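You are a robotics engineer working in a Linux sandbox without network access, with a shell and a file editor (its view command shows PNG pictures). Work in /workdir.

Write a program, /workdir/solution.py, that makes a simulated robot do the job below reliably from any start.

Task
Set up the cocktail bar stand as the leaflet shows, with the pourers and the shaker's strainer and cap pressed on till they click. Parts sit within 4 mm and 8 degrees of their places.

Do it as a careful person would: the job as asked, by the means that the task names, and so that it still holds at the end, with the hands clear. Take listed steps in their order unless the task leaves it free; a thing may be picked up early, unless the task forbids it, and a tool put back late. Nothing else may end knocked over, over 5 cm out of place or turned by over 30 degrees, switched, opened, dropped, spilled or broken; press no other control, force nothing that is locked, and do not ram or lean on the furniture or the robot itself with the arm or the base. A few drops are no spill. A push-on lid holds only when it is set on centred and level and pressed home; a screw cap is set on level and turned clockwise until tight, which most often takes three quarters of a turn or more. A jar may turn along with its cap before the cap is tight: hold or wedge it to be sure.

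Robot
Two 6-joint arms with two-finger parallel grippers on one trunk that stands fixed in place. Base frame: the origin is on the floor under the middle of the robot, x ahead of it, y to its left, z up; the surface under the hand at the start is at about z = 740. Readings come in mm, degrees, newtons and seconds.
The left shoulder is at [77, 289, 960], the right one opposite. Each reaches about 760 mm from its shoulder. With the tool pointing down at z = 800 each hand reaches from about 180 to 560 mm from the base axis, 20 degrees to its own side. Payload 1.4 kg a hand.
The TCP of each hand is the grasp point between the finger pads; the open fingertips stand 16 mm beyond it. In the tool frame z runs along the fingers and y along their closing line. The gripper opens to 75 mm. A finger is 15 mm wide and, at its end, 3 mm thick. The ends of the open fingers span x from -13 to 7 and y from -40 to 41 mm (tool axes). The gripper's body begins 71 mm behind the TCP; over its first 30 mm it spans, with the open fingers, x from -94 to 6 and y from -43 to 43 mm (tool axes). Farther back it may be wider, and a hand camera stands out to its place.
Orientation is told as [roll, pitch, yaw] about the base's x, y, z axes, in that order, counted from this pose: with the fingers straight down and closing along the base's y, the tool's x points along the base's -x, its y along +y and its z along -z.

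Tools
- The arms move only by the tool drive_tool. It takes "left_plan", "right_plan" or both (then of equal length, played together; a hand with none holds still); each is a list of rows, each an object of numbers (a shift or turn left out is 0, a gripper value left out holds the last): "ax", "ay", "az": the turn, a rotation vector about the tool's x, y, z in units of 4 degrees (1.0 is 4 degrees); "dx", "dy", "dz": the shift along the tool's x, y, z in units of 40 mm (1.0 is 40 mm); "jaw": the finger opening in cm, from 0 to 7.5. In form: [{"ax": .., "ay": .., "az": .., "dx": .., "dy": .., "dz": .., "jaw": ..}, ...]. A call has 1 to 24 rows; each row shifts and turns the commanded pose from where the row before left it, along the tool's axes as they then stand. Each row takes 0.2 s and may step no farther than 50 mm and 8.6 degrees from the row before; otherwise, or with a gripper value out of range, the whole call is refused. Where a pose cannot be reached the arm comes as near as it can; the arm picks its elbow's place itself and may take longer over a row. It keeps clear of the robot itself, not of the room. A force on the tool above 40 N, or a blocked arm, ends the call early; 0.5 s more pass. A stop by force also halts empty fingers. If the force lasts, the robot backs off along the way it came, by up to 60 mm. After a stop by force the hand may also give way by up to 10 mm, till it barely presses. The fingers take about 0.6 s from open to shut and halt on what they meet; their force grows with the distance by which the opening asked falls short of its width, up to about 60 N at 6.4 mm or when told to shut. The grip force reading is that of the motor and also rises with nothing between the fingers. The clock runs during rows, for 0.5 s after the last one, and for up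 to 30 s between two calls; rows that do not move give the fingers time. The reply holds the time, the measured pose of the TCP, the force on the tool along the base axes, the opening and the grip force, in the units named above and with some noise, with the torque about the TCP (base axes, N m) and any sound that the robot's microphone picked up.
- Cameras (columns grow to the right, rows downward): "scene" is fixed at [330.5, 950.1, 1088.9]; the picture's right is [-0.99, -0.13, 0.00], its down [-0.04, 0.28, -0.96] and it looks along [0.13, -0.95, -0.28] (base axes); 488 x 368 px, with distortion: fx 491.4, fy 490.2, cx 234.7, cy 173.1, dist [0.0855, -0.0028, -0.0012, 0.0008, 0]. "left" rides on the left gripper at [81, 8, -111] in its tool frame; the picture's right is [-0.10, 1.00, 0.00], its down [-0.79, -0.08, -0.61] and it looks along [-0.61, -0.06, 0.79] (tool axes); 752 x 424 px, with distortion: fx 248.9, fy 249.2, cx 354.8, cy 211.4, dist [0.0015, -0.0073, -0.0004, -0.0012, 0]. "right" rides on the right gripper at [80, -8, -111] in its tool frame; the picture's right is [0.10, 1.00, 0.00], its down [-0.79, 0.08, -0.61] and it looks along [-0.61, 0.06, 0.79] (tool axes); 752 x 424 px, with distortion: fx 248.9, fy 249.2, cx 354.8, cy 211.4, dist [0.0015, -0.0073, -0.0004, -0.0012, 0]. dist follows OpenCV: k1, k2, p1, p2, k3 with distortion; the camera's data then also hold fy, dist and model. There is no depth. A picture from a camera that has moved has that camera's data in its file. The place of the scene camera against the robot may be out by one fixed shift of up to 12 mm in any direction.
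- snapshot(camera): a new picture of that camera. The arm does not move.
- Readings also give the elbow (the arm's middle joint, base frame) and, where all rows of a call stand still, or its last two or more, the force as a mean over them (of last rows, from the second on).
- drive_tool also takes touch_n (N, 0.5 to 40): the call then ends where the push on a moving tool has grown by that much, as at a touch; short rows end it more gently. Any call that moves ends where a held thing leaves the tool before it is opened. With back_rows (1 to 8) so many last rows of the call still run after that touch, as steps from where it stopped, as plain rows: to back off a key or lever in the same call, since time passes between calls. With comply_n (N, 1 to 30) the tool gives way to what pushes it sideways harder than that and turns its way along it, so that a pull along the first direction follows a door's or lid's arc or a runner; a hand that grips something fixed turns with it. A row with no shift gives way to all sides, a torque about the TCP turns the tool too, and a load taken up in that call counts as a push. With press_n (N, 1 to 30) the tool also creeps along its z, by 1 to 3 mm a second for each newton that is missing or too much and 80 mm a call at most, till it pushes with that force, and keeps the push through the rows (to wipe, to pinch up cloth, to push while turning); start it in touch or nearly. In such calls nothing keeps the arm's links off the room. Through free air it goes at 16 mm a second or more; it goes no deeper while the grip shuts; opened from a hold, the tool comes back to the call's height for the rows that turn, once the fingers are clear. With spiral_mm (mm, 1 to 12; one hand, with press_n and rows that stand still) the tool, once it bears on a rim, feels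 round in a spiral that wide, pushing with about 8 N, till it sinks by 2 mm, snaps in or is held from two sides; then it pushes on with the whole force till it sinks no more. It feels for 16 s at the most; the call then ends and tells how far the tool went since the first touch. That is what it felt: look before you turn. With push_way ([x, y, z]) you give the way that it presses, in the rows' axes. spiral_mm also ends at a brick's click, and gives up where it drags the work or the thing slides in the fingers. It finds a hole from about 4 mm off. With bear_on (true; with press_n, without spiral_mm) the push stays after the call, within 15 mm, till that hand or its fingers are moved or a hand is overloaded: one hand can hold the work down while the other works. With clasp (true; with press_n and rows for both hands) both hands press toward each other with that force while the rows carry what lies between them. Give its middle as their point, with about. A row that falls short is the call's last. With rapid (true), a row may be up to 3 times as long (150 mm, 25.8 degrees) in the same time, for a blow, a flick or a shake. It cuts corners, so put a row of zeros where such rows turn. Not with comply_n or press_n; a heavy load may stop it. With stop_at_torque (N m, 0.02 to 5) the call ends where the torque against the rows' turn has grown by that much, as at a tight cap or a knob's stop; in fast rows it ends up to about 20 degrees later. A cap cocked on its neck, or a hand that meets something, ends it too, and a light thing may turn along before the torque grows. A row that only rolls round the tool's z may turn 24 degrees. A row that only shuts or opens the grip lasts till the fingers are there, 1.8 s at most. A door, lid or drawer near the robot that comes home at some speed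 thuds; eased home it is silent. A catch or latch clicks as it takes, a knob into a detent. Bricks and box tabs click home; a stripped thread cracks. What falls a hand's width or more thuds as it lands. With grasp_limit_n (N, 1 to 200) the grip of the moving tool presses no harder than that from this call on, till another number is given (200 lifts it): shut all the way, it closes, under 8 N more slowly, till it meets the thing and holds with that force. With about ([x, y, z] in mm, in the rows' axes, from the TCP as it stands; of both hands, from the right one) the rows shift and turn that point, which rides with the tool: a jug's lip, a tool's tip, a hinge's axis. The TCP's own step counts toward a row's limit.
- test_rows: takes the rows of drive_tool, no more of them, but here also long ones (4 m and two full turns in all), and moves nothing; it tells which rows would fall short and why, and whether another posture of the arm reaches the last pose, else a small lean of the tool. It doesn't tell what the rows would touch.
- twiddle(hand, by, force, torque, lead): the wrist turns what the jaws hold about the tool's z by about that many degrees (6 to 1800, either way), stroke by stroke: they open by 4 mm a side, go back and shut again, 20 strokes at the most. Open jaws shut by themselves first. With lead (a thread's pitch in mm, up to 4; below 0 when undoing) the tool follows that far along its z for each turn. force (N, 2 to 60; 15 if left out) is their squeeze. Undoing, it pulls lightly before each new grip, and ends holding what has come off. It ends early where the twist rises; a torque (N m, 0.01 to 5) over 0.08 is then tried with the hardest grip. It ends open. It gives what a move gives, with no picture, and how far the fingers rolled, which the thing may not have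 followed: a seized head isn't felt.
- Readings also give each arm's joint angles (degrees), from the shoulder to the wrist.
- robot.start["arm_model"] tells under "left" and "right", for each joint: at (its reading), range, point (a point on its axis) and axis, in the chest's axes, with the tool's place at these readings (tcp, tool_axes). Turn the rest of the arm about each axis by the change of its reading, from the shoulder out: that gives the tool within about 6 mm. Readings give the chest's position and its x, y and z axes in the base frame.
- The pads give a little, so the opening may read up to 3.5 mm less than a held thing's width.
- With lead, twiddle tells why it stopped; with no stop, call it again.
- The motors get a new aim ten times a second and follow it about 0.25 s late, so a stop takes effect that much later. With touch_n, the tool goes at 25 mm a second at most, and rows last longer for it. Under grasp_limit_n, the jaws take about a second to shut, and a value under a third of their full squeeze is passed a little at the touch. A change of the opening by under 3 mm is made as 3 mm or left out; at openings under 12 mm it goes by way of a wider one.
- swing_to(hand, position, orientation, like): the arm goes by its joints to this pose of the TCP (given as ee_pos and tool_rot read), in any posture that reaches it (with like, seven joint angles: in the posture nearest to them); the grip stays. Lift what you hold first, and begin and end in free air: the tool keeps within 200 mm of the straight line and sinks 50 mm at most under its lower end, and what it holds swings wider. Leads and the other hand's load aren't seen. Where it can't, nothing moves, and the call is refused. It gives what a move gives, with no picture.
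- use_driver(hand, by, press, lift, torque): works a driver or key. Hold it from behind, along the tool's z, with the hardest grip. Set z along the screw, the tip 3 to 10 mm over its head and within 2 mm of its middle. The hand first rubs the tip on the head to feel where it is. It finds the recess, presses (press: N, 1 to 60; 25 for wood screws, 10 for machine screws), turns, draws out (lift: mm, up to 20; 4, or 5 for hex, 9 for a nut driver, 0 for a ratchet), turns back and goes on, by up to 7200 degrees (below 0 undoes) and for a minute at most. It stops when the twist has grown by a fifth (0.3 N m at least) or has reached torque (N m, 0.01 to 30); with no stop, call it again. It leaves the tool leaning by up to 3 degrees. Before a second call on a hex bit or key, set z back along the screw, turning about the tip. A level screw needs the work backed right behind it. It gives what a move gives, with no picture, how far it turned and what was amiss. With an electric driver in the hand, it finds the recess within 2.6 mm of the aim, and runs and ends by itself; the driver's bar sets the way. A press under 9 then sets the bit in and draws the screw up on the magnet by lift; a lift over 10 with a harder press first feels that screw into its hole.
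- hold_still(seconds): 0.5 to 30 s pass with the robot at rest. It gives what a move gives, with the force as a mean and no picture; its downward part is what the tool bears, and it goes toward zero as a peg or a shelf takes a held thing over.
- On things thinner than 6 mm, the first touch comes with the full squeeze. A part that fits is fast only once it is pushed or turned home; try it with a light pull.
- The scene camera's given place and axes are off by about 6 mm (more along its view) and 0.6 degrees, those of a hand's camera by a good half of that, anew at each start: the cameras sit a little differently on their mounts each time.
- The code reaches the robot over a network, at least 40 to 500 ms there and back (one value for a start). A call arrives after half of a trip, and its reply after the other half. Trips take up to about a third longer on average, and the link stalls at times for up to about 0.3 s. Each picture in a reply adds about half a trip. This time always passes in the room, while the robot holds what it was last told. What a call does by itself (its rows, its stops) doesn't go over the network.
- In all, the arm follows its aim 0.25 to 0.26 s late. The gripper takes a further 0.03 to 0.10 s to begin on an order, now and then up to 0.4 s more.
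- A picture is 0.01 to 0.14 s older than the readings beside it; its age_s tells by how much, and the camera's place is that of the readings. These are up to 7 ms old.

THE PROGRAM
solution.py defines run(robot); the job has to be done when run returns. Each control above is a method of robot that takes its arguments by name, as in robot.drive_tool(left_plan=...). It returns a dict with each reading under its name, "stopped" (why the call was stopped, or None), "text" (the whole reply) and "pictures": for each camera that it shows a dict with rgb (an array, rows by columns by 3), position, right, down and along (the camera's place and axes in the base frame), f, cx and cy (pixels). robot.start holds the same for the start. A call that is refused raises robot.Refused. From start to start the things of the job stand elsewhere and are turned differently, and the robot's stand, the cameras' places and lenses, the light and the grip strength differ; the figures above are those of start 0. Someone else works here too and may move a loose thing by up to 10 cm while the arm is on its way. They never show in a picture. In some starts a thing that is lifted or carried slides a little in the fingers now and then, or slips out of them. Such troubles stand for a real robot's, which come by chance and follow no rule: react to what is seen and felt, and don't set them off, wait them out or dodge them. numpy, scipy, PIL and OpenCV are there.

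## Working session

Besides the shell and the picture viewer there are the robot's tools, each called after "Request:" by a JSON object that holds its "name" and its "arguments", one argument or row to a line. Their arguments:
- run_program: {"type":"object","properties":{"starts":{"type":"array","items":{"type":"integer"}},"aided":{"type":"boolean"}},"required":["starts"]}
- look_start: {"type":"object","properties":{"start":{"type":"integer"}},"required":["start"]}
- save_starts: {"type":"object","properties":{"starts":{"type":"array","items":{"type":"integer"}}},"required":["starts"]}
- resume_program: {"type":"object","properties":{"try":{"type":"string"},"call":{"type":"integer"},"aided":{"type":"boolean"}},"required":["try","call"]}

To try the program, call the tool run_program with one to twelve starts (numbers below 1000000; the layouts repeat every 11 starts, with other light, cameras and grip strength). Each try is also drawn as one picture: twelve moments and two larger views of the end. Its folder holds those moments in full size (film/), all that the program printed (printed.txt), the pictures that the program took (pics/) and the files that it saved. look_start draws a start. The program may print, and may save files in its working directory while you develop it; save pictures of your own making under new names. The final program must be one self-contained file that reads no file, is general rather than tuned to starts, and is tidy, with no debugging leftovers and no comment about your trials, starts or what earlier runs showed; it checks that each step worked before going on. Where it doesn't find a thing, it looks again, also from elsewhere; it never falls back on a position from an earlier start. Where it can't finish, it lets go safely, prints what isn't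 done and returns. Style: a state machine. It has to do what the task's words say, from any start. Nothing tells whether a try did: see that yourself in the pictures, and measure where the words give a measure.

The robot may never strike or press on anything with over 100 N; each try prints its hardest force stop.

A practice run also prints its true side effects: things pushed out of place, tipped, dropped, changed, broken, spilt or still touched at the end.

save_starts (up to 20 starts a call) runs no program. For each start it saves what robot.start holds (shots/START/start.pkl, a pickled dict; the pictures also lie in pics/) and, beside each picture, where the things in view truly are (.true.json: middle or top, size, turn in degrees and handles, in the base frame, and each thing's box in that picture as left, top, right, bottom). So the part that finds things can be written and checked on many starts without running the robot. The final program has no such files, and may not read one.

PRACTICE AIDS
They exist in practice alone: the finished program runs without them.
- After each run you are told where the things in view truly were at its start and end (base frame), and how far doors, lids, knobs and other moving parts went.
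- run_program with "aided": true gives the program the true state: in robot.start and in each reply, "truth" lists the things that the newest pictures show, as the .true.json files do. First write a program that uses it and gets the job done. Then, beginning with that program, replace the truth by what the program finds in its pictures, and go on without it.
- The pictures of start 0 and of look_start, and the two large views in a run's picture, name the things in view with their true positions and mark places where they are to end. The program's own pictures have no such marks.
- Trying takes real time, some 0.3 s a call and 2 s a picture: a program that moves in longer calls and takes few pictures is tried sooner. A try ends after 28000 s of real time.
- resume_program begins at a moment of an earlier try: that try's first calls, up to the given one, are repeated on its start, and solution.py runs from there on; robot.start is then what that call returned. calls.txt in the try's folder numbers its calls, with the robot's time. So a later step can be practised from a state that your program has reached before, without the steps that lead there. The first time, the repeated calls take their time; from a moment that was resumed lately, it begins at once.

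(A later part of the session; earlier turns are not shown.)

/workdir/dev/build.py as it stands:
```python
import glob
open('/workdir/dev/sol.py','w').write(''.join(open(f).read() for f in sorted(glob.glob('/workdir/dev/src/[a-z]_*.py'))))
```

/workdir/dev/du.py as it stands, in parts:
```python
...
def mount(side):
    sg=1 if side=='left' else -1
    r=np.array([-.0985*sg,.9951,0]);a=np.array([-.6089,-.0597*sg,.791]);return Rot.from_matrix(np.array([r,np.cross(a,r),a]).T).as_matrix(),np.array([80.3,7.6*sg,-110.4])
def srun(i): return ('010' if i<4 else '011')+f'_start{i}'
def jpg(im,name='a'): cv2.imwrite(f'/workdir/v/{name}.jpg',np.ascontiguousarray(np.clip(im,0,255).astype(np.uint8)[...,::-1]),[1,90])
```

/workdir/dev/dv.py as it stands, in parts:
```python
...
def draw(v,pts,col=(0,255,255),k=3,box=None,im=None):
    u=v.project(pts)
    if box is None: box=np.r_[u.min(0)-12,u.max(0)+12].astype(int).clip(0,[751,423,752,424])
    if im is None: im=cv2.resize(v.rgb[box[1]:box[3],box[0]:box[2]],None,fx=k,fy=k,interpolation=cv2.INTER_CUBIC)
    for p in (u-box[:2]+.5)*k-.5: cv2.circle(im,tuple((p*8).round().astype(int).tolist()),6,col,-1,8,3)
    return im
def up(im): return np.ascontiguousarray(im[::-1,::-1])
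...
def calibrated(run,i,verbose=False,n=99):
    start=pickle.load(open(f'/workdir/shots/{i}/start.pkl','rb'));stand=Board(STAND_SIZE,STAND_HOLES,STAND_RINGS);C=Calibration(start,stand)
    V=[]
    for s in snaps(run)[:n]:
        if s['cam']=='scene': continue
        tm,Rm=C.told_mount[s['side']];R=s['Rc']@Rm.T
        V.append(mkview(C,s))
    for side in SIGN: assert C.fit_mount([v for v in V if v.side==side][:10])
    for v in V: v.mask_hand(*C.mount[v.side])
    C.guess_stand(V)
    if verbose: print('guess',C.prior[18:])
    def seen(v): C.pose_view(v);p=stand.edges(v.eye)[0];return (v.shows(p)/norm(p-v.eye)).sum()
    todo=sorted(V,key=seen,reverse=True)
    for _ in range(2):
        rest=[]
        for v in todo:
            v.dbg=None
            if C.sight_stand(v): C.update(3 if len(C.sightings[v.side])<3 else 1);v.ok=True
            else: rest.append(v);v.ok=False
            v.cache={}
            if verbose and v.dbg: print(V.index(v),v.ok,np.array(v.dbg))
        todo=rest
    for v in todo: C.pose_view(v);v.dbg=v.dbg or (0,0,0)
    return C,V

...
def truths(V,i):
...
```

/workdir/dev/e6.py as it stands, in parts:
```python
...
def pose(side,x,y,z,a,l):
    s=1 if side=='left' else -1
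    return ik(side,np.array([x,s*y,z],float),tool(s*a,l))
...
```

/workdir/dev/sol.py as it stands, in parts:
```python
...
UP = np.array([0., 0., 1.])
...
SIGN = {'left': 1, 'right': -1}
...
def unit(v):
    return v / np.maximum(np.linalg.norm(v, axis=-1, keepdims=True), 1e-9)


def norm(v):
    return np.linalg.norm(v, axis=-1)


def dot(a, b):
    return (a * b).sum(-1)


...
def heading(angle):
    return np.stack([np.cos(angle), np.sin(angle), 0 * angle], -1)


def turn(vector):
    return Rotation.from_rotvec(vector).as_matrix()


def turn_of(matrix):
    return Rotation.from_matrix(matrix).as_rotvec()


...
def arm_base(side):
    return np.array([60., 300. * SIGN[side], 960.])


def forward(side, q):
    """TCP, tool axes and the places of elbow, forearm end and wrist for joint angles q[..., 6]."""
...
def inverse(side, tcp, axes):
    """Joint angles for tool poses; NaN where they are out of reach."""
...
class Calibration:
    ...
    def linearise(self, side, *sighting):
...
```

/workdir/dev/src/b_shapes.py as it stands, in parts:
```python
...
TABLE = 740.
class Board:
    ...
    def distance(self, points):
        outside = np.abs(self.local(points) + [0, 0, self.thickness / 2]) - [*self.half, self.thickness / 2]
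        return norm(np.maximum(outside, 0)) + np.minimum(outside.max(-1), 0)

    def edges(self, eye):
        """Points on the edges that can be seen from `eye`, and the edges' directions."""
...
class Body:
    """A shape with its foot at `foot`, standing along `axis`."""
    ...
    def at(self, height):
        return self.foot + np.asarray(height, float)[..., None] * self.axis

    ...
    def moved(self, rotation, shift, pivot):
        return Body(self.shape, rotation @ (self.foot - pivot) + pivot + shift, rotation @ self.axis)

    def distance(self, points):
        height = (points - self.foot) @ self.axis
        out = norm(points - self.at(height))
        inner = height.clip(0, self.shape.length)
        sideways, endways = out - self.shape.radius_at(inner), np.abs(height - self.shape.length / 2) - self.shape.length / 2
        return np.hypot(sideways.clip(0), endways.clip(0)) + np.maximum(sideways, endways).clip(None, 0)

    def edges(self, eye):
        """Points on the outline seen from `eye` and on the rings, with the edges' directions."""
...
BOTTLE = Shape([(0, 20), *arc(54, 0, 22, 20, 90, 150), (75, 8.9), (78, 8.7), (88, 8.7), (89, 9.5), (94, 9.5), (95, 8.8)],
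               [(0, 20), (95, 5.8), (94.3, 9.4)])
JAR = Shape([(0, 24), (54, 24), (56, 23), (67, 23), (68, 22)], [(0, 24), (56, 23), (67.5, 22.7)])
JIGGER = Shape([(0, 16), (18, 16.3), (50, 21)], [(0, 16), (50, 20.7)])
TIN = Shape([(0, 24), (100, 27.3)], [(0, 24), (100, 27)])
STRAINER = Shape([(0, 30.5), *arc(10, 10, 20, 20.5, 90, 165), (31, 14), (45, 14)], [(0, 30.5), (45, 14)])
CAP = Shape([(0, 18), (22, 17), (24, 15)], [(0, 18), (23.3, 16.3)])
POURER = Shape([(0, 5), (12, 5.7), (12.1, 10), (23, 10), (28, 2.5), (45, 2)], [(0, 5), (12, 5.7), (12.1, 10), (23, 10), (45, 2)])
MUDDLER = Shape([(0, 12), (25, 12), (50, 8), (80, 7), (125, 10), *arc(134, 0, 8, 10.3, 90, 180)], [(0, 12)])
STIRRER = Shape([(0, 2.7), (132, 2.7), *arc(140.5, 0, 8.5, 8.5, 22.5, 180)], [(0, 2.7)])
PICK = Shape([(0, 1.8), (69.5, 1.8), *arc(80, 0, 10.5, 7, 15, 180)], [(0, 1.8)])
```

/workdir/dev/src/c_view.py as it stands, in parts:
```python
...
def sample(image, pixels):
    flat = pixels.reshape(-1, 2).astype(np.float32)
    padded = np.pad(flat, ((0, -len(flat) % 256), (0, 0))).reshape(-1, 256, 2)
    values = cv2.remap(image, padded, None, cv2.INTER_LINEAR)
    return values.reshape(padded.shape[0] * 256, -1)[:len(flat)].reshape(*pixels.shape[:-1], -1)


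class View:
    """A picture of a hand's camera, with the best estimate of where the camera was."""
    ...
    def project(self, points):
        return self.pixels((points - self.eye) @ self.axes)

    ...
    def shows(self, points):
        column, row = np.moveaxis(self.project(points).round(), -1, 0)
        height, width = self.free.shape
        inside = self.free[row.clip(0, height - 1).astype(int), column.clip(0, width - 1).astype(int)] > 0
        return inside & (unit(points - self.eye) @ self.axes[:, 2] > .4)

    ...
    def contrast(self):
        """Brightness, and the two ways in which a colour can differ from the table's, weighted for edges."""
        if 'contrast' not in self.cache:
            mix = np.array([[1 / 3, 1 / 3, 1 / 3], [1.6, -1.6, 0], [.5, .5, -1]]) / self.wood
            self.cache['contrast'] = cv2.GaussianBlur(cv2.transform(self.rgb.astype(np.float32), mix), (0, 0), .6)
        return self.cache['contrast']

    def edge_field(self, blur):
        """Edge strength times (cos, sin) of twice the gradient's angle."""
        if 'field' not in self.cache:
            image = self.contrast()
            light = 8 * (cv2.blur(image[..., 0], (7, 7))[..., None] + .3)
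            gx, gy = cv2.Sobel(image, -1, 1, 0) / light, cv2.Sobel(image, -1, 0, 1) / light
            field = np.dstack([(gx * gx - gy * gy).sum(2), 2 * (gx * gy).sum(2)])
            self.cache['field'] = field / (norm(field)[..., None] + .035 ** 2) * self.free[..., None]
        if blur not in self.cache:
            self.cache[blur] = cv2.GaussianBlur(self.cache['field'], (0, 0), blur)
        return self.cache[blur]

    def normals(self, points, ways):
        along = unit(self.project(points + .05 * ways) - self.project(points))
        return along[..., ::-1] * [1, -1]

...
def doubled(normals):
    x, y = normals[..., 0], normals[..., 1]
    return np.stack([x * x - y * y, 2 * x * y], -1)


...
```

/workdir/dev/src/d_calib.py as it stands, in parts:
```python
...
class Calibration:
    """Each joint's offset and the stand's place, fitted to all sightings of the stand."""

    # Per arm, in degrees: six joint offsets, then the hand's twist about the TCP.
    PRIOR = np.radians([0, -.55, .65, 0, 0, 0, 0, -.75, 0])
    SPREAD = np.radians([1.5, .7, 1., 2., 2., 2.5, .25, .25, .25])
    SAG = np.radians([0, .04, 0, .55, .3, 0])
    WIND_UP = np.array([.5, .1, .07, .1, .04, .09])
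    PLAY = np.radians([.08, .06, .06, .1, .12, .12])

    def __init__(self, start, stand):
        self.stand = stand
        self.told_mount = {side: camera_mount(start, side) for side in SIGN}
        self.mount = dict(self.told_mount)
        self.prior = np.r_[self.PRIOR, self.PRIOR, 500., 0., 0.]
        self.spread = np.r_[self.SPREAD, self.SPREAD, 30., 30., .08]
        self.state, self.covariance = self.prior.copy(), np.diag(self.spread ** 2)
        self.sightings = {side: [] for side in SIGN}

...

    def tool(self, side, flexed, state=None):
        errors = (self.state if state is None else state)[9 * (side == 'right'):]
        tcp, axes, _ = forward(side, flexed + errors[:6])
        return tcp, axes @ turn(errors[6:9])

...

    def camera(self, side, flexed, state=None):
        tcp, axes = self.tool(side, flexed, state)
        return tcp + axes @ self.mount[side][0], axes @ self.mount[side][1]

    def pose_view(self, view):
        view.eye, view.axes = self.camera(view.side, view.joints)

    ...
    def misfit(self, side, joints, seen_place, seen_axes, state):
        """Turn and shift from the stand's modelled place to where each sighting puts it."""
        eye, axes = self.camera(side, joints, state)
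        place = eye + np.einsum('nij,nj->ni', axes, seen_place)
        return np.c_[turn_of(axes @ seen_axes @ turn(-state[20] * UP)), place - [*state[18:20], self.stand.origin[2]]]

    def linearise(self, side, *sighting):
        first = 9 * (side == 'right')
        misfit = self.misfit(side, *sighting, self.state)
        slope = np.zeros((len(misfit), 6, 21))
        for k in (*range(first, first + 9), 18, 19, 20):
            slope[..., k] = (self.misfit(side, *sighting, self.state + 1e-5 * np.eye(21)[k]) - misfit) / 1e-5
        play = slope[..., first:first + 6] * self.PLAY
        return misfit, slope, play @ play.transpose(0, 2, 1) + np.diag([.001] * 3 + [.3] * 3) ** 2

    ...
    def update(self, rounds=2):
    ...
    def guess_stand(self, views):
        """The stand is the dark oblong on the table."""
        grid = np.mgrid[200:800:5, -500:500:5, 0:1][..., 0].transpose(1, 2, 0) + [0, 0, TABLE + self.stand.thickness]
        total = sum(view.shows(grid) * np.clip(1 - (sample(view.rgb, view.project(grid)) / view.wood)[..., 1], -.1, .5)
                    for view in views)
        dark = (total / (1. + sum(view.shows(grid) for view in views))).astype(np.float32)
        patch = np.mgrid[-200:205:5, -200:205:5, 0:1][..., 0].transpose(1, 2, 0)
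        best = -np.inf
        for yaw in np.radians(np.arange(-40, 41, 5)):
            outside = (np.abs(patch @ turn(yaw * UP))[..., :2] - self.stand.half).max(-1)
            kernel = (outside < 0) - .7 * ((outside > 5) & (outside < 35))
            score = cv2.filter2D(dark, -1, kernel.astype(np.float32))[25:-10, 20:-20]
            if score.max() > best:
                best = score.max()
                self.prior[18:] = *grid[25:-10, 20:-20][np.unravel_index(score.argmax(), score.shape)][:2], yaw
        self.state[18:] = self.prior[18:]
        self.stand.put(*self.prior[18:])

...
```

```bash
cd /workdir/dev; cat >> src/b_shapes.py <<'E'

# Colours as the two contrasts with the table's colour (see View.contrast), and their spreads.
COLOURS = {'red': (1.2, .27, .4, .25), 'orange': (.75, .65, .22, .22), 'green': (-.85, 0, .35, .3),
           'brass': (.2, .62, .15, .18), 'olive': (-.35, .42, .2, .2), 'walnut': (.45, .36, .14, .14),
           'steel': (-.18, -.26, .09, .14)}


class Kind:
    """A kind of part: its shape, how many there are, and the heights on it that show its colour."""

    def __init__(self, shape, colour, heights, count=1, floor=TABLE, lies=False):
        self.shape, self.colour, self.heights = shape, colour, heights
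        self.count, self.floor, self.lies = count, floor, lies

    def standing(self, x, y):
        return Body(self.shape, [x, y, self.floor])

    def lying(self, x, y, yaw):
        """On its side on the table, its middle over (x, y) and its top toward the heading `yaw`."""
        height, radius = self.shape.profile.T
        slopes = np.linspace(-.3, .3, 61)
        lifts = (radius + slopes[:, None] * (.45 * self.shape.length - height)).max(1)
        slope = slopes[lifts.argmin()]
        axis = unit(heading(np.float64(yaw)) + slope * UP)
        middle = [x, y, TABLE + lifts.min() + slope * .05 * self.shape.length]
        return Body(self.shape, middle - axis * self.shape.length / 2, axis)


RACK_FLOOR = 744.
KINDS = {'orange': Kind(BOTTLE, 'orange', (20, 62, 82)), 'green': Kind(BOTTLE, 'green', (20, 62, 82)),
         'red': Kind(BOTTLE, 'red', (20, 62, 82)), 'jar': Kind(JAR, 'brass', (58, 68)),
         'tin': Kind(TIN, 'steel', (100,)), 'strainer': Kind(STRAINER, 'steel', (30, 45)),
         'jigger': Kind(JIGGER, 'steel', (50,)), 'cap': Kind(CAP, 'steel', (24,)),
         'muddler': Kind(MUDDLER, 'walnut', (45, 90, 132), floor=RACK_FLOOR),
         'stirrer': Kind(STIRRER, 'steel', (141,), floor=RACK_FLOOR),
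         'pick': Kind(PICK, 'olive', (79,), count=4, floor=RACK_FLOOR),
         'pourer': Kind(POURER, 'brass', (18,), count=3, lies=True)}
E
python3 - <<'E'
s=open('/workdir/dev/src/c_view.py').read()
s=s.replace("""    def edge_field(self, blur):""","""    def likeness(self, colour):
        \"\"\"How much each pixel looks like one of the COLOURS, from 0 to 1.\"\"\"
        if colour not in self.cache:
            image = self.contrast()
            hue = image[..., 1:] / (image[..., :1] + .1)
            *centre, wide, high = COLOURS[colour]
            match = np.exp(-.5 * (((hue - np.float32(centre)) / np.float32([wide, high])) ** 2).sum(2))
            self.cache[colour] = cv2.GaussianBlur(match / (match + .25) * 1.25 * self.free, (0, 0), 1.2)
        return self.cache[colour]

    def edge_field(self, blur):""")
open('/workdir/dev/src/c_view.py','w').write(s)
E
cat > src/e_find.py <<'E'


# ---------------------------------------------------------------- finding the parts

WORK_AREA = ((170, 780), (-620, 640))


def view_weight(view, points):
    return view.shows(points) * np.minimum(300 / norm(points - view.eye), 1.3) ** 2


def colour_spots(views, searches, area, solids):
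    """For each (kind, lying) the places on the table over which the views agree on its colour."""
    grid = np.mgrid[area[0][0]:area[0][1]:4, area[1][0]:area[1][1]:4, 0:1][..., 0].transpose(1, 2, 0).astype(np.float32)
    levels = {(kind, lying): [round(z) for z in (kind.lying(0, 0, 0) if lying else kind.standing(0, 0)).at(kind.heights)[:, 2]]
              for kind, lying in searches}
    votes, weights = dict.fromkeys(levels, 0.), dict.fromkeys(levels, .5)
    for view in views:
        for level in set(sum(levels.values(), [])):
            points = grid + level * UP
            pixels, weight = view.project(points), view_weight(view, points)
            for search in searches:
                if level in levels[search]:
                    votes[search] = votes[search] + weight * sample(view.likeness(search[0].colour), pixels)[..., 0]
                    weights[search] = weights[search] + weight
        view.cache.clear()
    vacant = np.all([solid.distance(grid + (TABLE + 12) * UP) > 3 for solid in solids] + [grid[..., 0] > 0], axis=0)
    spots = {}
    for search in searches:
        score = cv2.GaussianBlur(np.float32(votes[search] / weights[search] * vacant), (0, 0), .3 + search[0].shape.radius / 14)
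        peaks = (score == cv2.dilate(score, np.ones((7, 7)))) & (score > .06)
        spots[search] = grid[peaks][np.argsort(-score[peaks])[:8 + 2 * search[0].count], :2]
    return spots


def find_parts(views, searches, solids, area=WORK_AREA):
    """Candidates (score, kind, body), best first, from colour and outline in several views."""
    trials = []
    for (kind, lying), spots in colour_spots(views, searches, area, solids).items():
        for x, y in spots:
            if lying:
                bodies = [kind.lying(x, y, yaw) for yaw in np.radians(np.arange(0, 360, 15))]
                trials += [(kind, body.moved(np.eye(3), (body.middle - body.at(np.mean(kind.heights))) * [1, 1, 0], 0))
                           for body in bodies]
            else:
                trials.append((kind, kind.standing(x, y)))
    if not trials:
        return []
    shifts = np.mgrid[-8:8.1:2, -8:8.1:2, 0:1].reshape(3, -1).T
    closeness = np.array([view_weight(view, np.array([body.at(np.max(kind.heights)) for kind, body in trials]))
                          for view in views])
    closeness *= closeness >= np.sort(closeness, axis=0)[-min(6, len(views))]
    totals, weights = np.zeros((len(trials), len(shifts))), np.full(len(trials), .4)
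    for view, close in zip(views, closeness):
        for k in np.flatnonzero(close):
            kind, body = trials[k]
            points, ways = body.edges(view.eye)
            seen = view.shows(points) & (points[:, 2] > TABLE + 25 * (kind.floor > TABLE and body.axis[2] > .5) - 5)
            if seen.sum() > 10:
                weight = close[k] * seen.mean()
                pixels = view.project(points[seen]) + (view.project(body.middle + shifts) - view.project(body.middle))[:, None]
                outline = dot(sample(view.edge_field(1.5), pixels), doubled(view.normals(points[seen], ways[seen]))).mean(1)
                colour = sample(view.likeness(kind.colour), view.project(body.at(kind.heights) + shifts[:, None])).mean((1, 2))
                totals[k] += weight * outline.clip(0) * (.3 + colour)
                weights[k] += weight
        view.cache.clear()
    scores = totals / weights[:, None]
    return sorted(((score.max(), kind, body.moved(np.eye(3), shifts[score.argmax()], 0))
                   for score, (kind, body) in zip(scores, trials)), key=lambda found: -found[0])
E
cat > t.py <<'E'
from dv import *
NAME={v:k for k,v in KINDS.items()}
for i in map(int,sys.argv[1:]):
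    C,V=pickle.load(open(f'/tmp/cal{i}.pkl','rb'));T=truths(V,i);t=time.time()
    F=find_parts(V,[(k,k.lies) for k in KINDS.values()],[C.stand]);o=[]
    for n,k in KINDS.items():
        P=np.array([t['centre'][:2] for t in T if kind(t['name'])==n]).reshape(-1,2);got=[];bad=[]
        for s,kk,b in F:
            if kk is k:
                d=norm(P-b.middle[:2]) if len(P) else np.array([99.])
                if d.min()<12:
                    if d.argmin() not in [g[0] for g in got]: got.append((d.argmin(),s,d.min()))
                elif d.min()>30: bad.append((s,b.middle[:2]))
        o.append(f"{n[:4]} "+','.join('%d(%d)'%(100*g[1],g[2]) for g in got)+('!' if len(got)<len(P) else '')+'/%d'%(100*bad[0][0] if bad else 0)+('@%d,%d'%tuple(bad[0][1]) if bad and (not got or bad[0][0]>.7*got[-1][1]) else ''))
    print(i,'%.0fs'%(time.time()-t),' '.join(o),flush=True)
E
python3 t.py 0 1 2 3 4 & python3 t.py 5 6 7 8 9 10; wait
```

```text
0 9s oran 45(5)/10 gree 55(5)/5 red 55(5)/33 jar 61(5)/5 tin !/11@694,-72 stra !/8@726,66 jigg !/16@726,204 cap !/16@198,-210 mudd 45(10)/30 stir !/19@694,202 pick 18(7),18(5),11(9)!/16@260,462 pour 15(4),15(4),9(3)/6@512,-567
5 9s oran 51(9)/11 gree 45(10)/5 red 48(8)/33 jar 54(8)/9 tin 27(7)/9 stra 28(10)/17 jigg 30(7)/22@698,-6 cap /36@278,-248 mudd !/23@506,-510 stir !/13@730,372 pick !/5@338,292 pour 16(10),12(8),10(10)/7
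1 9s oran !/11@358,304 gree 54(11)/4 red 58(11)/28 jar !/9@486,-584 tin !/12@754,150 stra !/10@710,-30 jigg 34(9)/10 cap /14@738,-208 mudd !/22@568,-616 stir !/18@698,-206 pick !/18@424,-446 pour 13(11)!/5
6 9s oran 46(6)/18 gree 50(8)/6 red 48(7)/33 jar 52(4)/6 tin 36(2)/10 stra 22(5)/11 jigg 32(7)/11 cap /38@338,-144 mudd 55(6)/24 stir !/14@746,56 pick 27(7),27(5),23(5),20(6)/10 pour 24(6),20(6),13(8)/9
2 9s oran !/12@504,312 gree 50(11)/4 red 35(11)/24 jar 63(7)/5 tin !/9@690,-180 stra !/8@778,-318 jigg !/12@746,-278 cap /10@786,-314 mudd 54(9)/17 stir !/17@718,-304 pick 26(9),22(8),20(8),16(8)/12@270,44 pour 16(4),16(7),15(11)/8
7 9s oran 33(4)/13 gree 46(10)/8 red 46(7)/23 jar 66(4)/8 tin !/10@722,38 stra !/17@302,370 jigg 39(6)/17 cap /12@562,-472 mudd 59(8)/29 stir !/17@770,120 pick 28(7),27(7),23(9),19(8)/10 pour 18(5),15(8),11(11)/7
3 9s oran !/8@298,-44 gree !/6@698,114 red !/40@406,346 jar 69(9)/5 tin !/20@708,-22 stra !/12@722,-24 jigg !/15@720,-28 cap 40(4)/11 mudd 45(7)/29 stir !/26@680,222 pick 28(5),25(6),21(7),14(8)/17@226,182 pour 21(7),16(8),13(10)/10@171,-612
8 9s oran 44(6)/16 gree 53(4)/7 red 50(5)/28 jar 40(4)/5 tin !/12@770,188 stra !/14@494,488 jigg 28(4)/13 cap /39@260,-220 mudd 54(5)/19 stir !/18@746,140 pick 22(6),21(5),18(2),17(3)/14@318,330 pour 17(2),16(5),12(3)/7
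4 10s oran 47(2)/12 gree 47(3)/9 red 57(3)/30 jar 49(3)/6 tin !/12@708,332 stra !/15@684,320 jigg 41(6)/18 cap 39(9)/10 mudd 52(10)/26 stir !/21@698,414 pick 26(11),23(7),22(5),22(11)/13 pour 24(4),16(5),14(5)/8
9 9s oran 38(10)/18 gree 56(5)/8 red 46(5)/25 jar 31(3)/9 tin 44(2)/10 stra 37(3)/13 jigg 33(8)/18 cap /17@276,-230 mudd 59(5)/22 stir !/10@710,188 pick 28(5),26(5),20(7),18(6)/7 pour 22(4),18(4),16(5)/9
10 10s oran 47(1)/13 gree 47(1)/7 red 44(2)/31@366,388 jar 46(3)/8 tin 40(3)/15 stra !/14@758,328 jigg 32(2)/19 cap !/22@192,200 mudd 58(3)/29 stir !/15@702,304 pick 25(3),24(4),19(2),19(2)/18@440,504 pour 18(4),14(0),5(1)/7@541,-585
```

```bash
cd /workdir/dev; cat > t.py <<'E'
from dv import *
for i in map(int,sys.argv[1:]):
    C,V=pickle.load(open(f'/tmp/cal{i}.pkl','rb'));T=truths(V,i);t=time.time()
    ks=[KINDS[n] for n in('orange','green','red','jar','muddler','pick','pourer')]
    F=find_parts(V,[(k,k.lies) for k in ks],[C.stand]);A=[];B=[]
    for t in T:
        k=KINDS[kind(t['name'])];c=[(s,b) for s,kk,b in F if kk is k and norm(b.middle[:2]-t['centre'][:2])<25]
        if c: A.append(t['centre'][:2]);B.append(c[0][1].middle[:2])
    A=np.array(A);E=np.array(B)-A;M=np.c_[np.ones(len(A)),(A-[480,0])/300];w=np.linalg.lstsq(M,E,rcond=None)[0]
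    print(i,len(A),'shift',w[0],'per300x',w[1],'per300y',w[2],'rest',(E-M@w).std(0),'J1',np.degrees(C.state[[0,9,20]]),flush=True)
E
python3 t.py 0 1 2 3 4 & python3 t.py 5 6 7 8 9 10; wait
```

```text
0 12 shift [-1.36 -3.97] per300x [ 0.73 -4.27] per300y [ 4.07 -0.87] rest [3.16 1.42] J1 [ 0.27 -1.94 -0.67]
5 12 shift [-8.51 -9.53] per300x [ 1.22 -2.47] per300y [5.51 0.27] rest [1.63 1.09] J1 [-0.17 -0.5  -0.67]
1 8 shift [ -5.52 -14.59] per300x [ 4.57 -9.81] per300y [ 9.65 -0.32] rest [3.1  1.96] J1 [-2.58 -2.41 -2.25]
6 12 shift [0.24 5.86] per300x [-0.06  1.78] per300y [-1.57  0.02] rest [1.03 0.99] J1 [-0.47  0.08  0.27]
2 12 shift [ 5.3  -6.36] per300x [-0.77 -8.01] per300y [5.57 0.09] rest [0.97 0.91] J1 [-0.99 -1.17 -1.15]
7 12 shift [-0.78  6.28] per300x [-1.63  5.25] per300y [-4.54  0.31] rest [0.73 1.04] J1 [0.96 1.46 0.92]
3 12 shift [ 9.03 -5.59] per300x [-0.62 -4.81] per300y [ 4.1  -0.03] rest [0.94 0.58] J1 [-0.52 -0.47 -0.65]
8 12 shift [-4.17 -1.92] per300x [0.28 1.62] per300y [0.23 0.63] rest [1.19 1.13] J1 [ 1.21 -0.46 -0.03]
4 12 shift [-4.56 -4.3 ] per300x [ 0.8  -1.41] per300y [3.78 0.83] rest [1.32 0.5 ] J1 [-0.76 -0.97 -0.65]
9 12 shift [-1.94  4.83] per300x [-1.27  0.91] per300y [-2.04 -0.19] rest [1.99 0.85] J1 [0.38 0.73 0.58]
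10 12 shift [-1.48  0.14] per300x [-1.18 -1.15] per300y [0.69 0.61] rest [1.51 0.48] J1 [-0.34  0.38 -0.02]
```

```bash
cd /workdir/dev; cat > pool.py <<'E'
from dv import *
from scipy.optimize import least_squares
SH={0:(-1.36,-3.97,4.1),5:(-8.51,-9.53,4),1:(-5.52,-14.59,9.7),6:(.24,5.86,-1.7),2:(5.3,-6.36,6.5),7:(-.78,6.28,-4.9),3:(9.03,-5.59,4.4),8:(-4.17,-1.92,-.5),4:(-4.56,-4.3,3),9:(-1.94,4.83,-1.6),10:(-1.48,.14,.8)}
D=[pickle.load(open(f'/tmp/cal{i}.pkl','rb'))[0] for i in range(11)]
def true_xy(i):
    s=D[i].state[18:20];a=SH[i][2]/300;return s-np.array(SH[i][:2])-a*np.array([s[1],-(s[0]-480)])
def model(C,side,e,q):
    sol.UPPER_ARM,sol.FOREARM=264+e[12],252.26+e[13]
    t,A,_=forward(side,q+np.radians(e[:6]));A=A@turn(np.radians(e[6:9]));b=arm_base(side);T=turn(np.radians([e[14],e[15],0]));t=(t-b)@T.T+b+e[9:12];A=T@A;t=t+A@e[16:19]
    return t+A@C.mount[side][0],A@C.mount[side][1]
for name,extra in(('none',[0]*10),('base xy',[6,6]+[0]*8),('base xyz',[6,6,6]+[0]*7),('links',[0,0,0,3,3,0,0,0,0,0]),('tilt',[0]*5+[1,1,0,0,0]),('tool',[0]*7+[3,3,3]),('all',[6,6,6,3,3,1,1,3,3,3])):
  for pin in(0,1):
    O=[];X=[]
    for i,C in enumerate(D):
        sg=np.r_[np.degrees(C.SPREAD),np.array(extra)+1e-3];mu=np.r_[np.degrees(C.PRIOR),np.zeros(10)];B={}
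        for side in SIGN:
            sol.UPPER_ARM,sol.FOREARM=264,252.26
            *s,I=map(np.array,zip(*C.sightings[side]));m,sl,pl=C.linearise(side,*s);W=np.linalg.solve(np.eye(6)+I@pl,I);W=(W+W.transpose(0,2,1))/2
            B[side]=*s,np.linalg.cholesky(W+1e-9*np.eye(6)).transpose(0,2,1)
        def res(x):
            o=[];st=np.r_[true_xy(i),0]+x[38:]*([1,1,.003] if pin else [50,50,.1])
            for k,side in enumerate(SIGN):
                q,sp,sa,L=B[side];eye,ax=model(C,side,mu+sg*x[19*k:19*k+19],q)
                o.append(np.einsum('nij,nj->ni',L,np.c_[turn_of(ax@sa@turn(-st[2]*UP)),eye+np.einsum('nij,nj->ni',ax,sp)-[st[0],st[1],770]]).ravel())
            return np.r_[np.concatenate(o),x]
        r=least_squares(res,np.zeros(41),loss='soft_l1',f_scale=2,max_nfev=8);O.append([2*r.cost,*(r.x[38:]*([1,1,.17] if pin else [50,50,5.7]))]);X+=[mu+sg*r.x[:19],mu+sg*r.x[19:38]]
    O=np.array(O);print(name,pin,'cost',O[:,0].mean().round(1),'stand err',O[:,1:].mean(0),O[:,1:].std(0))
    if pin and name in('none','all','base xyz'): print('  ',np.mean(X,0),'\n  ',np.std(X,0))
print([true_xy(i).round() for i in range(11)])
E
python3 pool.py
```

```text
none 0 cost 79.8 stand err [-1.47 -2.22 -0.34] [4.31 5.47 0.77]
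none 1 cost 100.1 stand err [-1.16 -1.47 -0.27] [3.9  3.82 0.61]
   [-0.25 -0.54  0.47  0.17 -0.14  0.93 -0.04 -0.78 -0.04  0.    0.   -0.    0.   -0.    0.   -0.    0.    0.   -0.  ] 
   [0.85 0.44 0.58 1.6  1.43 2.26 0.14 0.12 0.11 0.   0.   0.   0.   0.   0.   0.   0.   0.   0.  ]
base xy 0 cost 71.1 stand err [-1.55 -1.07 -0.25] [4.18 3.98 0.54]
base xy 1 cost 61.4 stand err [-0.05  0.02 -0.02] [0.19 0.09 0.03]
base xyz 0 cost 72.0 stand err [-1.55 -1.11 -0.24] [4.14 3.99 0.54]
base xyz 1 cost 60.9 stand err [-0.07  0.02 -0.02] [0.19 0.09 0.03]
   [ 0.03 -0.46  0.18  0.39 -0.13  0.94 -0.03 -0.79 -0.03  1.46 -0.35 -0.82  0.   -0.    0.   -0.    0.    0.   -0.  ] 
   [0.46 0.13 0.39 1.45 1.44 2.4  0.17 0.12 0.06 6.31 2.54 1.15 0.   0.   0.   0.   0.   0.   0.  ]
links 0 cost 77.9 stand err [-1.5  -2.44 -0.36] [4.12 5.4  0.72]
links 1 cost 89.8 stand err [-1.37 -1.09 -0.23] [3.46 2.86 0.53]
tilt 0 cost 55.8 stand err [-0.99 -2.47 -0.39] [4.28 5.78 0.81]
tilt 1 cost 79.6 stand err [-0.51 -1.12 -0.26] [3.89 3.03 0.56]
tool 0 cost 65.7 stand err [-2.16 -1.77 -0.33] [4.23 5.49 0.74]
tool 1 cost 84.6 stand err [-1.76 -0.59 -0.21] [3.48 1.83 0.42]
all 0 cost 37.0 stand err [-2.2  -0.93 -0.27] [4.   3.98 0.47]
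all 1 cost 30.6 stand err [-0.11  0.03 -0.03] [0.2  0.08 0.03]
   [ 0.02 -0.16  0.58 -0.11 -0.12  0.9  -0.04 -0.65  0.01  2.17 -0.56 -0.07 -0.52 -0.47 -0.04 -0.43  0.74  0.23 -1.29] 
   [0.49 0.29 0.31 1.43 1.48 2.37 0.13 0.09 0.02 5.79 1.94 0.8  0.48 0.69 0.17 0.26 0.59 0.57 0.77]
[array([450.,  49.]), array([448.,  -2.]), array([500., -50.]), array([450.,  -1.]), array([452., 150.]), array([500., 150.]), array([500.,  49.]), array([500.,  50.]), array([501.,  99.]), array([500., 100.]), array([550., 100.])]
```

```bash
cd /workdir/dev; python3 - <<'E'
s=open('pool.py').read()
a=s.index("for name,extra in");b=s.index("    O=[]")
s=s[:a]+"""for name,extra in(('xy tilt',[8,8,0,0,0,1,1,0,0,0]),('xy tool',[8,8,0,0,0,0,0,3,3,3]),('xy tilt tool',[8,8,0,0,0,1,1,3,3,3]),('xyz tilt tool',[8,8,6,0,0,1,1,3,3,3]),('all',[8,8,6,3,3,1,1,3,3,3])):
  for pin in(1,):
"""+s[b:]
s=s.replace("if pin and name in('none','all','base xyz'): print('  ',np.mean(X,0),'\\n  ',np.std(X,0))","if name=='xy tilt tool': X=np.array(X);print(X[:,[0,1,2,3,9,10,14,15,16,17,18]].reshape(11,22).round(1));print(X[::2].mean(0),X[1::2].mean(0),X.std(0),sep='\\n')")
open('pool2.py','w').write(s)
E
python3 pool2.py | head -24
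```

```text
xy tilt 1 cost 39.2 stand err [-0.02  0.01 -0.01] [0.13 0.05 0.02]
xy tool 1 cost 51.0 stand err [-0.06  0.02 -0.02] [0.12 0.05 0.02]
xy tilt tool 1 cost 30.4 stand err [-0.05  0.02 -0.02] [0.13 0.05 0.02]
[[  0.7  -0.3   0.8  -1.2  -2.    0.8   0.1  -0.5   0.2   0.8  -1.1  -0.7  -0.2   0.7   1.1   6.   -5.9  -0.5  -0.4   1.   -0.1  -0.7]
 [ -0.6  -0.4   0.4  -1.   -4.8  -0.1   0.1  -0.2   1.    0.3  -1.7   0.   -0.4   1.4   4.   18.5  -2.2   0.   -0.2   1.5  -0.3  -0.4]
 [ -0.3  -0.4   0.4  -2.6  -9.1   1.6   0.3  -0.4   1.1   0.9  -0.    0.1  -0.1   0.5   0.2   1.6  -2.7  -0.2  -0.4   0.7  -0.6  -0.8]
 [  0.1  -0.1   0.2  -3.  -11.3   0.2   0.1  -0.6   1.7   0.5  -1.5   0.2   0.1   0.4  -1.7  -5.7   0.4   0.1  -0.6  -0.    0.2  -1. ]
 [ -0.1   0.1   0.5  -0.3   1.5  -0.9  -0.1  -0.5   0.2   0.8  -1.6  -0.3  -0.1   0.6   1.4   8.8  -1.2  -0.3  -0.6   1.3  -0.    0.3]
 [  0.5   0.4   0.8   0.3   5.3   3.5   0.1  -1.    1.6   1.1  -2.3   0.6  -0.4   0.9   2.4  11.4   1.9   0.1  -0.2   0.2  -0.9  -0. ]
 [ -1.   -0.3   0.6  -0.    3.2  -3.2  -0.   -0.3   1.5   1.1  -1.1  -0.3  -0.4   0.6  -1.   -1.4  -2.7  -0.2  -0.3   1.   -0.5   0.2]
 [  0.   -0.2   0.9   0.7   6.1   0.6   0.   -0.5   1.1   0.   -0.3   0.6  -0.3   0.3  -1.2  -4.3  -0.7  -0.   -0.3   0.2   0.5   0.2]
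 [  1.1  -0.3   0.7   0.4   4.3   2.1   0.1  -0.2  -0.2   0.4  -2.   -0.3  -0.5   0.8   0.1   5.4  -0.   -0.2  -0.3   1.4   0.1  -0.4]
 [ -0.2   0.3   1.    0.2   4.7  -1.6   0.1  -0.9   1.    1.1  -2.3   0.2  -0.4   0.3  -0.6  -0.8  -0.3  -0.1  -0.1   1.1  -0.9  -0.1]
 [ -0.2   0.1   1.1  -0.9   0.9  -1.3   0.   -0.9   0.3   0.9  -2.    0.4  -0.3   0.6  -0.1   1.9  -0.5  -0.2  -0.3   0.9  -0.2  -0.9]]
[-0.   -0.09  0.68 -0.67 -0.29  0.58 -0.12 -0.63  0.   -0.12  0.17 -0.   -0.   -0.    0.06 -0.54  0.85  0.73 -1.46]
[ 0.05 -0.28  0.64  0.42  0.05  1.21  0.04 -0.69  0.01  3.78 -1.28 -0.   -0.   -0.   -0.13 -0.32  0.83 -0.25 -0.33]
[0.5  0.24 0.28 1.52 1.48 2.38 0.12 0.09 0.02 6.61 2.01 0.   0.   0.   0.16 0.24 0.55 0.62 0.83]
xyz tilt tool 1 cost 29.7 stand err [-0.06  0.02 -0.02] [0.13 0.05 0.02]
all 1 cost 27.4 stand err [-0.06  0.02 -0.02] [0.12 0.04 0.02]
[array([450.,  49.]), array([448.,  -2.]), array([500., -50.]), array([450.,  -1.]), array([452., 150.]), array([500., 150.]), array([500.,  49.]), array([500.,  50.]), array([501.,  99.]), array([500., 100.]), array([550., 100.])]
```

```bash
cd /workdir/dev; python3 - <<'E'
s=open('src/d_calib.py').read()
a=s.index("    # Per arm, in degrees");b=s.index("    SAG =")
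s=s[:a]+'''    # Per arm: six joint offsets, the hand's twist and the base's tilt; then the hand's and the base's shift.
    PRIOR = np.r_[np.radians([0, -.2, .65, 0, 0, 0, 0, -.65, 0, 0, -.4, 0]), .8, 0, -.9, 0, 0, 0]
    SPREAD = np.r_[np.radians([1., .5, .6, 2., 2., 2.5, .2, .2, .2, .3, .3, .01]), .8, .8, 1., 8, 5, 3]
    FIRST = {'left': 3, 'right': 21}
'''+s[b:]
s=s.replace("np.r_[self.PRIOR, self.PRIOR, 500., 0., 0.]","np.r_[500., 0., 0., self.PRIOR, self.PRIOR]").replace("np.r_[self.SPREAD, self.SPREAD, 30., 30., .08]","np.r_[30., 30., .03, self.SPREAD, self.SPREAD]")
a=s.index("    def tool(");b=s.index("    def camera(")
s=s[:a]+'''    def errors(self, side, state=None):
        """Joint offsets, the hand's turn and shift, and the base's turn and shift."""
        values = (self.state if state is None else state)[self.FIRST[side]:]
        return values[:6], turn(values[6:9]), values[12:15], turn(values[9:12]), values[15:18]

    def tool(self, side, flexed, state=None):
        offsets, twist, hand_shift, tilt, base_shift = self.errors(side, state)
        tcp, axes, _ = forward(side, flexed + offsets)
        return (tcp + axes @ hand_shift - arm_base(side)) @ tilt.T + arm_base(side) + base_shift, tilt @ axes @ twist

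    def joints_for(self, side, tcp, axes):
        """The readings at which the tool truly has this pose."""
        offsets, twist, hand_shift, tilt, base_shift = self.errors(side)
        axes = tilt.T @ axes @ twist.T
        tcp = (tcp - base_shift - arm_base(side)) @ tilt + arm_base(side) - axes @ hand_shift
        flexed = inverse(side, tcp, axes) - offsets
        return 2 * flexed - self.flexed(side, flexed)

'''+s[b:]
s=s.replace("turn(-state[20] * UP)), place - [*state[18:20],","turn(-state[2] * UP)), place - [*state[:2],")
s=s.replace("""        first = 9 * (side == 'right')
""","""        first, size = self.FIRST[side], len(self.state)
""").replace("np.zeros((len(misfit), 6, 21))","np.zeros((len(misfit), 6, size))").replace("(*range(first, first + 9), 18, 19, 20)","(0, 1, 2, *range(first, first + len(self.PRIOR)))").replace("np.eye(21)[k]","np.eye(size)[k]")
s=s.replace("self.prior[18:] = *grid[25:-10, 20:-20][np.unravel_index(score.argmax(), score.shape)][:2], yaw","self.prior[:3] = *grid[25:-10, 20:-20][np.unravel_index(score.argmax(), score.shape)][:2], yaw")
s=s.replace("[18:]","[:3]")
s=s.replace("np.radians(np.arange(-40, 41, 5))","np.radians(np.arange(-40, 41, 10))")
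open('src/d_calib.py','w').write(s)
s=open('dv.py').read().replace("C.prior[18:]","C.prior[:3]");open('dv.py','w').write(s)
E
cat > mkcal.py <<'E'
from dv import *
for i in map(int,sys.argv[1:]):
    C,V=calibrated(srun(i),i);C.update(3)
    E=[]
    for side in SIGN:
        *sg,I=map(np.array,zip(*C.sightings[side]));m,sl,pl=C.linearise(side,*sg);W=np.linalg.solve(np.eye(6)+I@pl,I)
        E+=[len(m),np.sqrt(np.einsum('ni,nij,nj->n',m,W,m).mean()/6),*np.sqrt(np.median(m[:,3:]**2,0))]
    for v in V: v.cache={};C.pose_view(v)
    pickle.dump((C,V),open(f'/tmp/cal{i}.pkl','wb'))
    T=truths(V,i);ks=[KINDS[n] for n in('orange','green','red','jar','muddler','pick','pourer')]
    F=find_parts(V,[(k,k.lies) for k in ks],[C.stand]);A=[];B=[]
    for t in T:
        k=KINDS[kind(t['name'])];c=[(s,b) for s,kk,b in F if kk is k and norm(b.middle[:2]-t['centre'][:2])<25]
        if c: A.append(t['centre'][:2]);B.append(c[0][1].middle[:2])
    A=np.array(A);D=np.array(B)-A;M=np.c_[np.ones(len(A)),(A-[480,0])/300];w=np.linalg.lstsq(M,D,rcond=None)[0];pickle.dump(w,open(f'/tmp/w{i}.pkl','wb'))
    print(i,C.state[:2].round(1),np.degrees(C.state[2]).round(1),np.array(E).round(1),len(A),w.ravel().round(1),'rest',(D-M@w).std(0).round(1),flush=True)
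E
python3 mkcal.py 0 1 2 3 4 & python3 mkcal.py 5 6 7 8 9 10; wait
```

```text
5 [493.6 142.7] -0.6 [10.   0.5  0.3  0.6  0.2  6.   0.4  0.9  0.3  0.2] 12 [-9.1 -7.1 -0.  -3.   4.1  0.9] rest [1. 1.]
6 [499.4  54.2] 0.3 [9.  0.5 0.6 0.7 0.3 8.  0.3 0.4 0.3 0.2] 12 [-0.1  4.9 -0.5  2.2 -1.4  0.7] rest [1.2 1.1]
7 [498.6  50.4] 0.1 [9.  0.4 0.7 0.6 0.3 8.  0.4 0.4 0.4 0.2] 12 [-1.7  0.5 -0.4  0.9  0.1  0.7] rest [0.7 0.8]
8 [497.1  96.1] -0.3 [9.  0.4 0.4 0.4 0.3 7.  0.3 0.4 0.5 0.2] 12 [-3.9 -3.4  0.4 -1.   2.3  0.9] rest [0.8 1.2]
9 [498.3 101.6] 0.0 [9.  0.5 0.6 0.6 0.2 6.  0.4 0.6 0.5 0.2] 12 [-1.8  2.2  0.8  0.1 -0.1  0.9] rest [0.6 0.9]
10 [548.8  98.7] -0.2 [9.  0.5 0.4 0.5 0.2 7.  0.3 0.4 0.4 0.4] 12 [-1.3 -0.6  3.6  1.   2.5  0.7] rest [2.9 1.4]Traceback (most recent call last):
  File "/workdir/dev/mkcal.py", line 1, in <module>
    from dv import *
  File "/workdir/dev/dv.py", line 5, in <module>
    np.set_printoptions(precision=2,suppress=True,linewidth=170)
    ^^
NameError: name 'np' is not defined
```

```bash
cd /workdir/dev; cat > build.py <<'E'
import glob,os
_s=''.join(open(f).read() for f in sorted(glob.glob('/workdir/dev/src/[a-z]_*.py')))
if not os.path.exists('/workdir/dev/sol.py') or open('/workdir/dev/sol.py').read()!=_s:
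    open(f'/tmp/sol{os.getpid()}.py','w').write(_s);os.system(f'cp /tmp/sol{os.getpid()}.py /workdir/dev/.sol{os.getpid()} && mv /workdir/dev/.sol{os.getpid()} /workdir/dev/sol.py')
E
python3 mkcal.py 0 1 2 & python3 mkcal.py 3 4; wait
cat >> dv.py <<'E'
def load(i):
    C,V=pickle.load(open(f'/tmp/cal{i}.pkl','rb'));T=truths(V,i);w=pickle.load(open(f'/tmp/w{i}.pkl','rb'))
    for t in T: c=np.array(t['centre'][:2]);t['xy']=c+np.r_[1,(c-[480,0])/300]@w;t['kind']=kind(t['name'])
    return C,V,T
E
cat > t.py <<'E'
from dv import *
ims=[]
for i in (0,2,3,7):
    C,V,T=load(i)
    for n in ('tin','strainer','jigger','cap','stirrer'):
        for t in T:
            if t['kind']==n:
                b=KINDS[n].standing(*t['xy']);top=b.at([b.shape.length-5])
                for v in sorted(V,key=lambda v:-view_weight(v,top)[0])[:2]:
                    u=v.project(b.at(b.shape.length-min(25,b.shape.length/2)));box=np.r_[u-34,u+34].astype(int).clip(0,[751,423,752,424]);ims.append(up(draw(v,b.edges(v.eye)[0][::3],k=2,box=box)))
    while len(ims)%10: ims.append(ims[-1]*0)
jpg(grid(ims,10))
E
python3 t.py
```

```text
3 [458.2  -3.4] -0.3 [9.  0.4 0.4 0.3 0.4 9.  0.5 0.6 0.8 0.4] 12 [ 8.  -3.2  1.  -1.2  2.3  0.4] rest [0.5 0.8]
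0 [447.9  49.9] -0.3 [9.  0.4 0.3 0.4 0.2 7.  0.4 0.5 0.3 0.1] 12 [-2.8 -0.   1.2 -1.   2.2  0.7] rest [1.2 1. ]
4 [447.2 149.1] -0.1 [10.   0.4  0.3  0.7  0.2  5.   0.4  0.2  0.5  0.6] 12 [-4.1 -1.3  0.7 -1.3  1.8  0.8] rest [0.9 1. ]
1 [441.1  -4. ] -0.5 [8.  0.5 0.9 0.7 0.4 9.  0.6 0.9 0.3 0.3] 12 [-8.6 -3.9  2.4  0.   3.   0.7] rest [0.8 1. ]
2 [502.8 -50.7] -0.2 [6.  0.4 0.6 0.3 0.2 9.  0.5 0.2 0.6 0.3] 12 [ 2.8 -0.2 -0.2 -0.9  1.3  0.8] rest [1.1 0.7]
```

View /workdir/v/a.jpg

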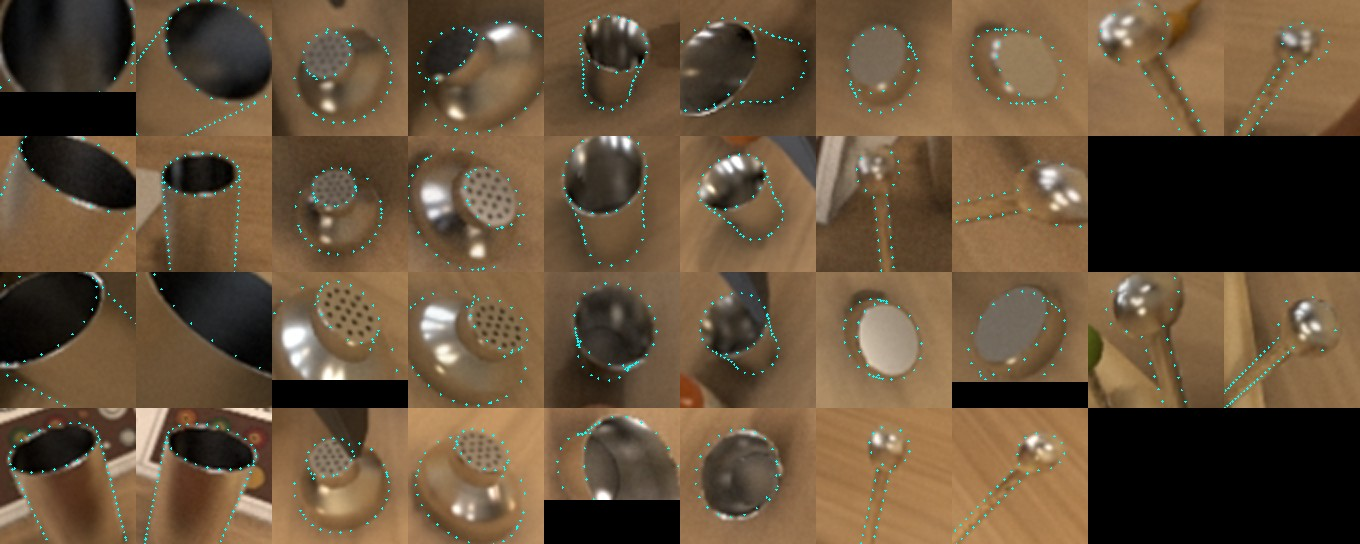

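```bash
cd /workdir/dev; cat > t.py <<'E'
from dv import *
ims=[]
for i in (0,2,5,6,8,10):
    C,V,T=load(i)
    g=np.mgrid[900:120:-2.4,800:-800:-2.4,740:741][...,0].transpose(1,2,0);S=0;W=1e-6
    for v in V:
        w=(view_weight(v,g)*unit(v.eye-g)[...,2]**2)[...,None]**3;S=S+w*sample(v.rgb,v.project(g))/v.wood;W=W+w
    im=(S/W*[170,135,100]).clip(0,255).astype(np.uint8)
    for x in range(200,900,100): cv2.putText(im,str(x),(0,int((900-x)/2.4)+4),0,.4,(0,255,255))
    for y in range(-600,800,200): cv2.putText(im,'|%d'%y,(int((800-y)/2.4),320),0,.4,(0,255,255))
    ims.append(im)
jpg(grid(ims,2))
E
python3 t.py
```

```text
(no output)
```

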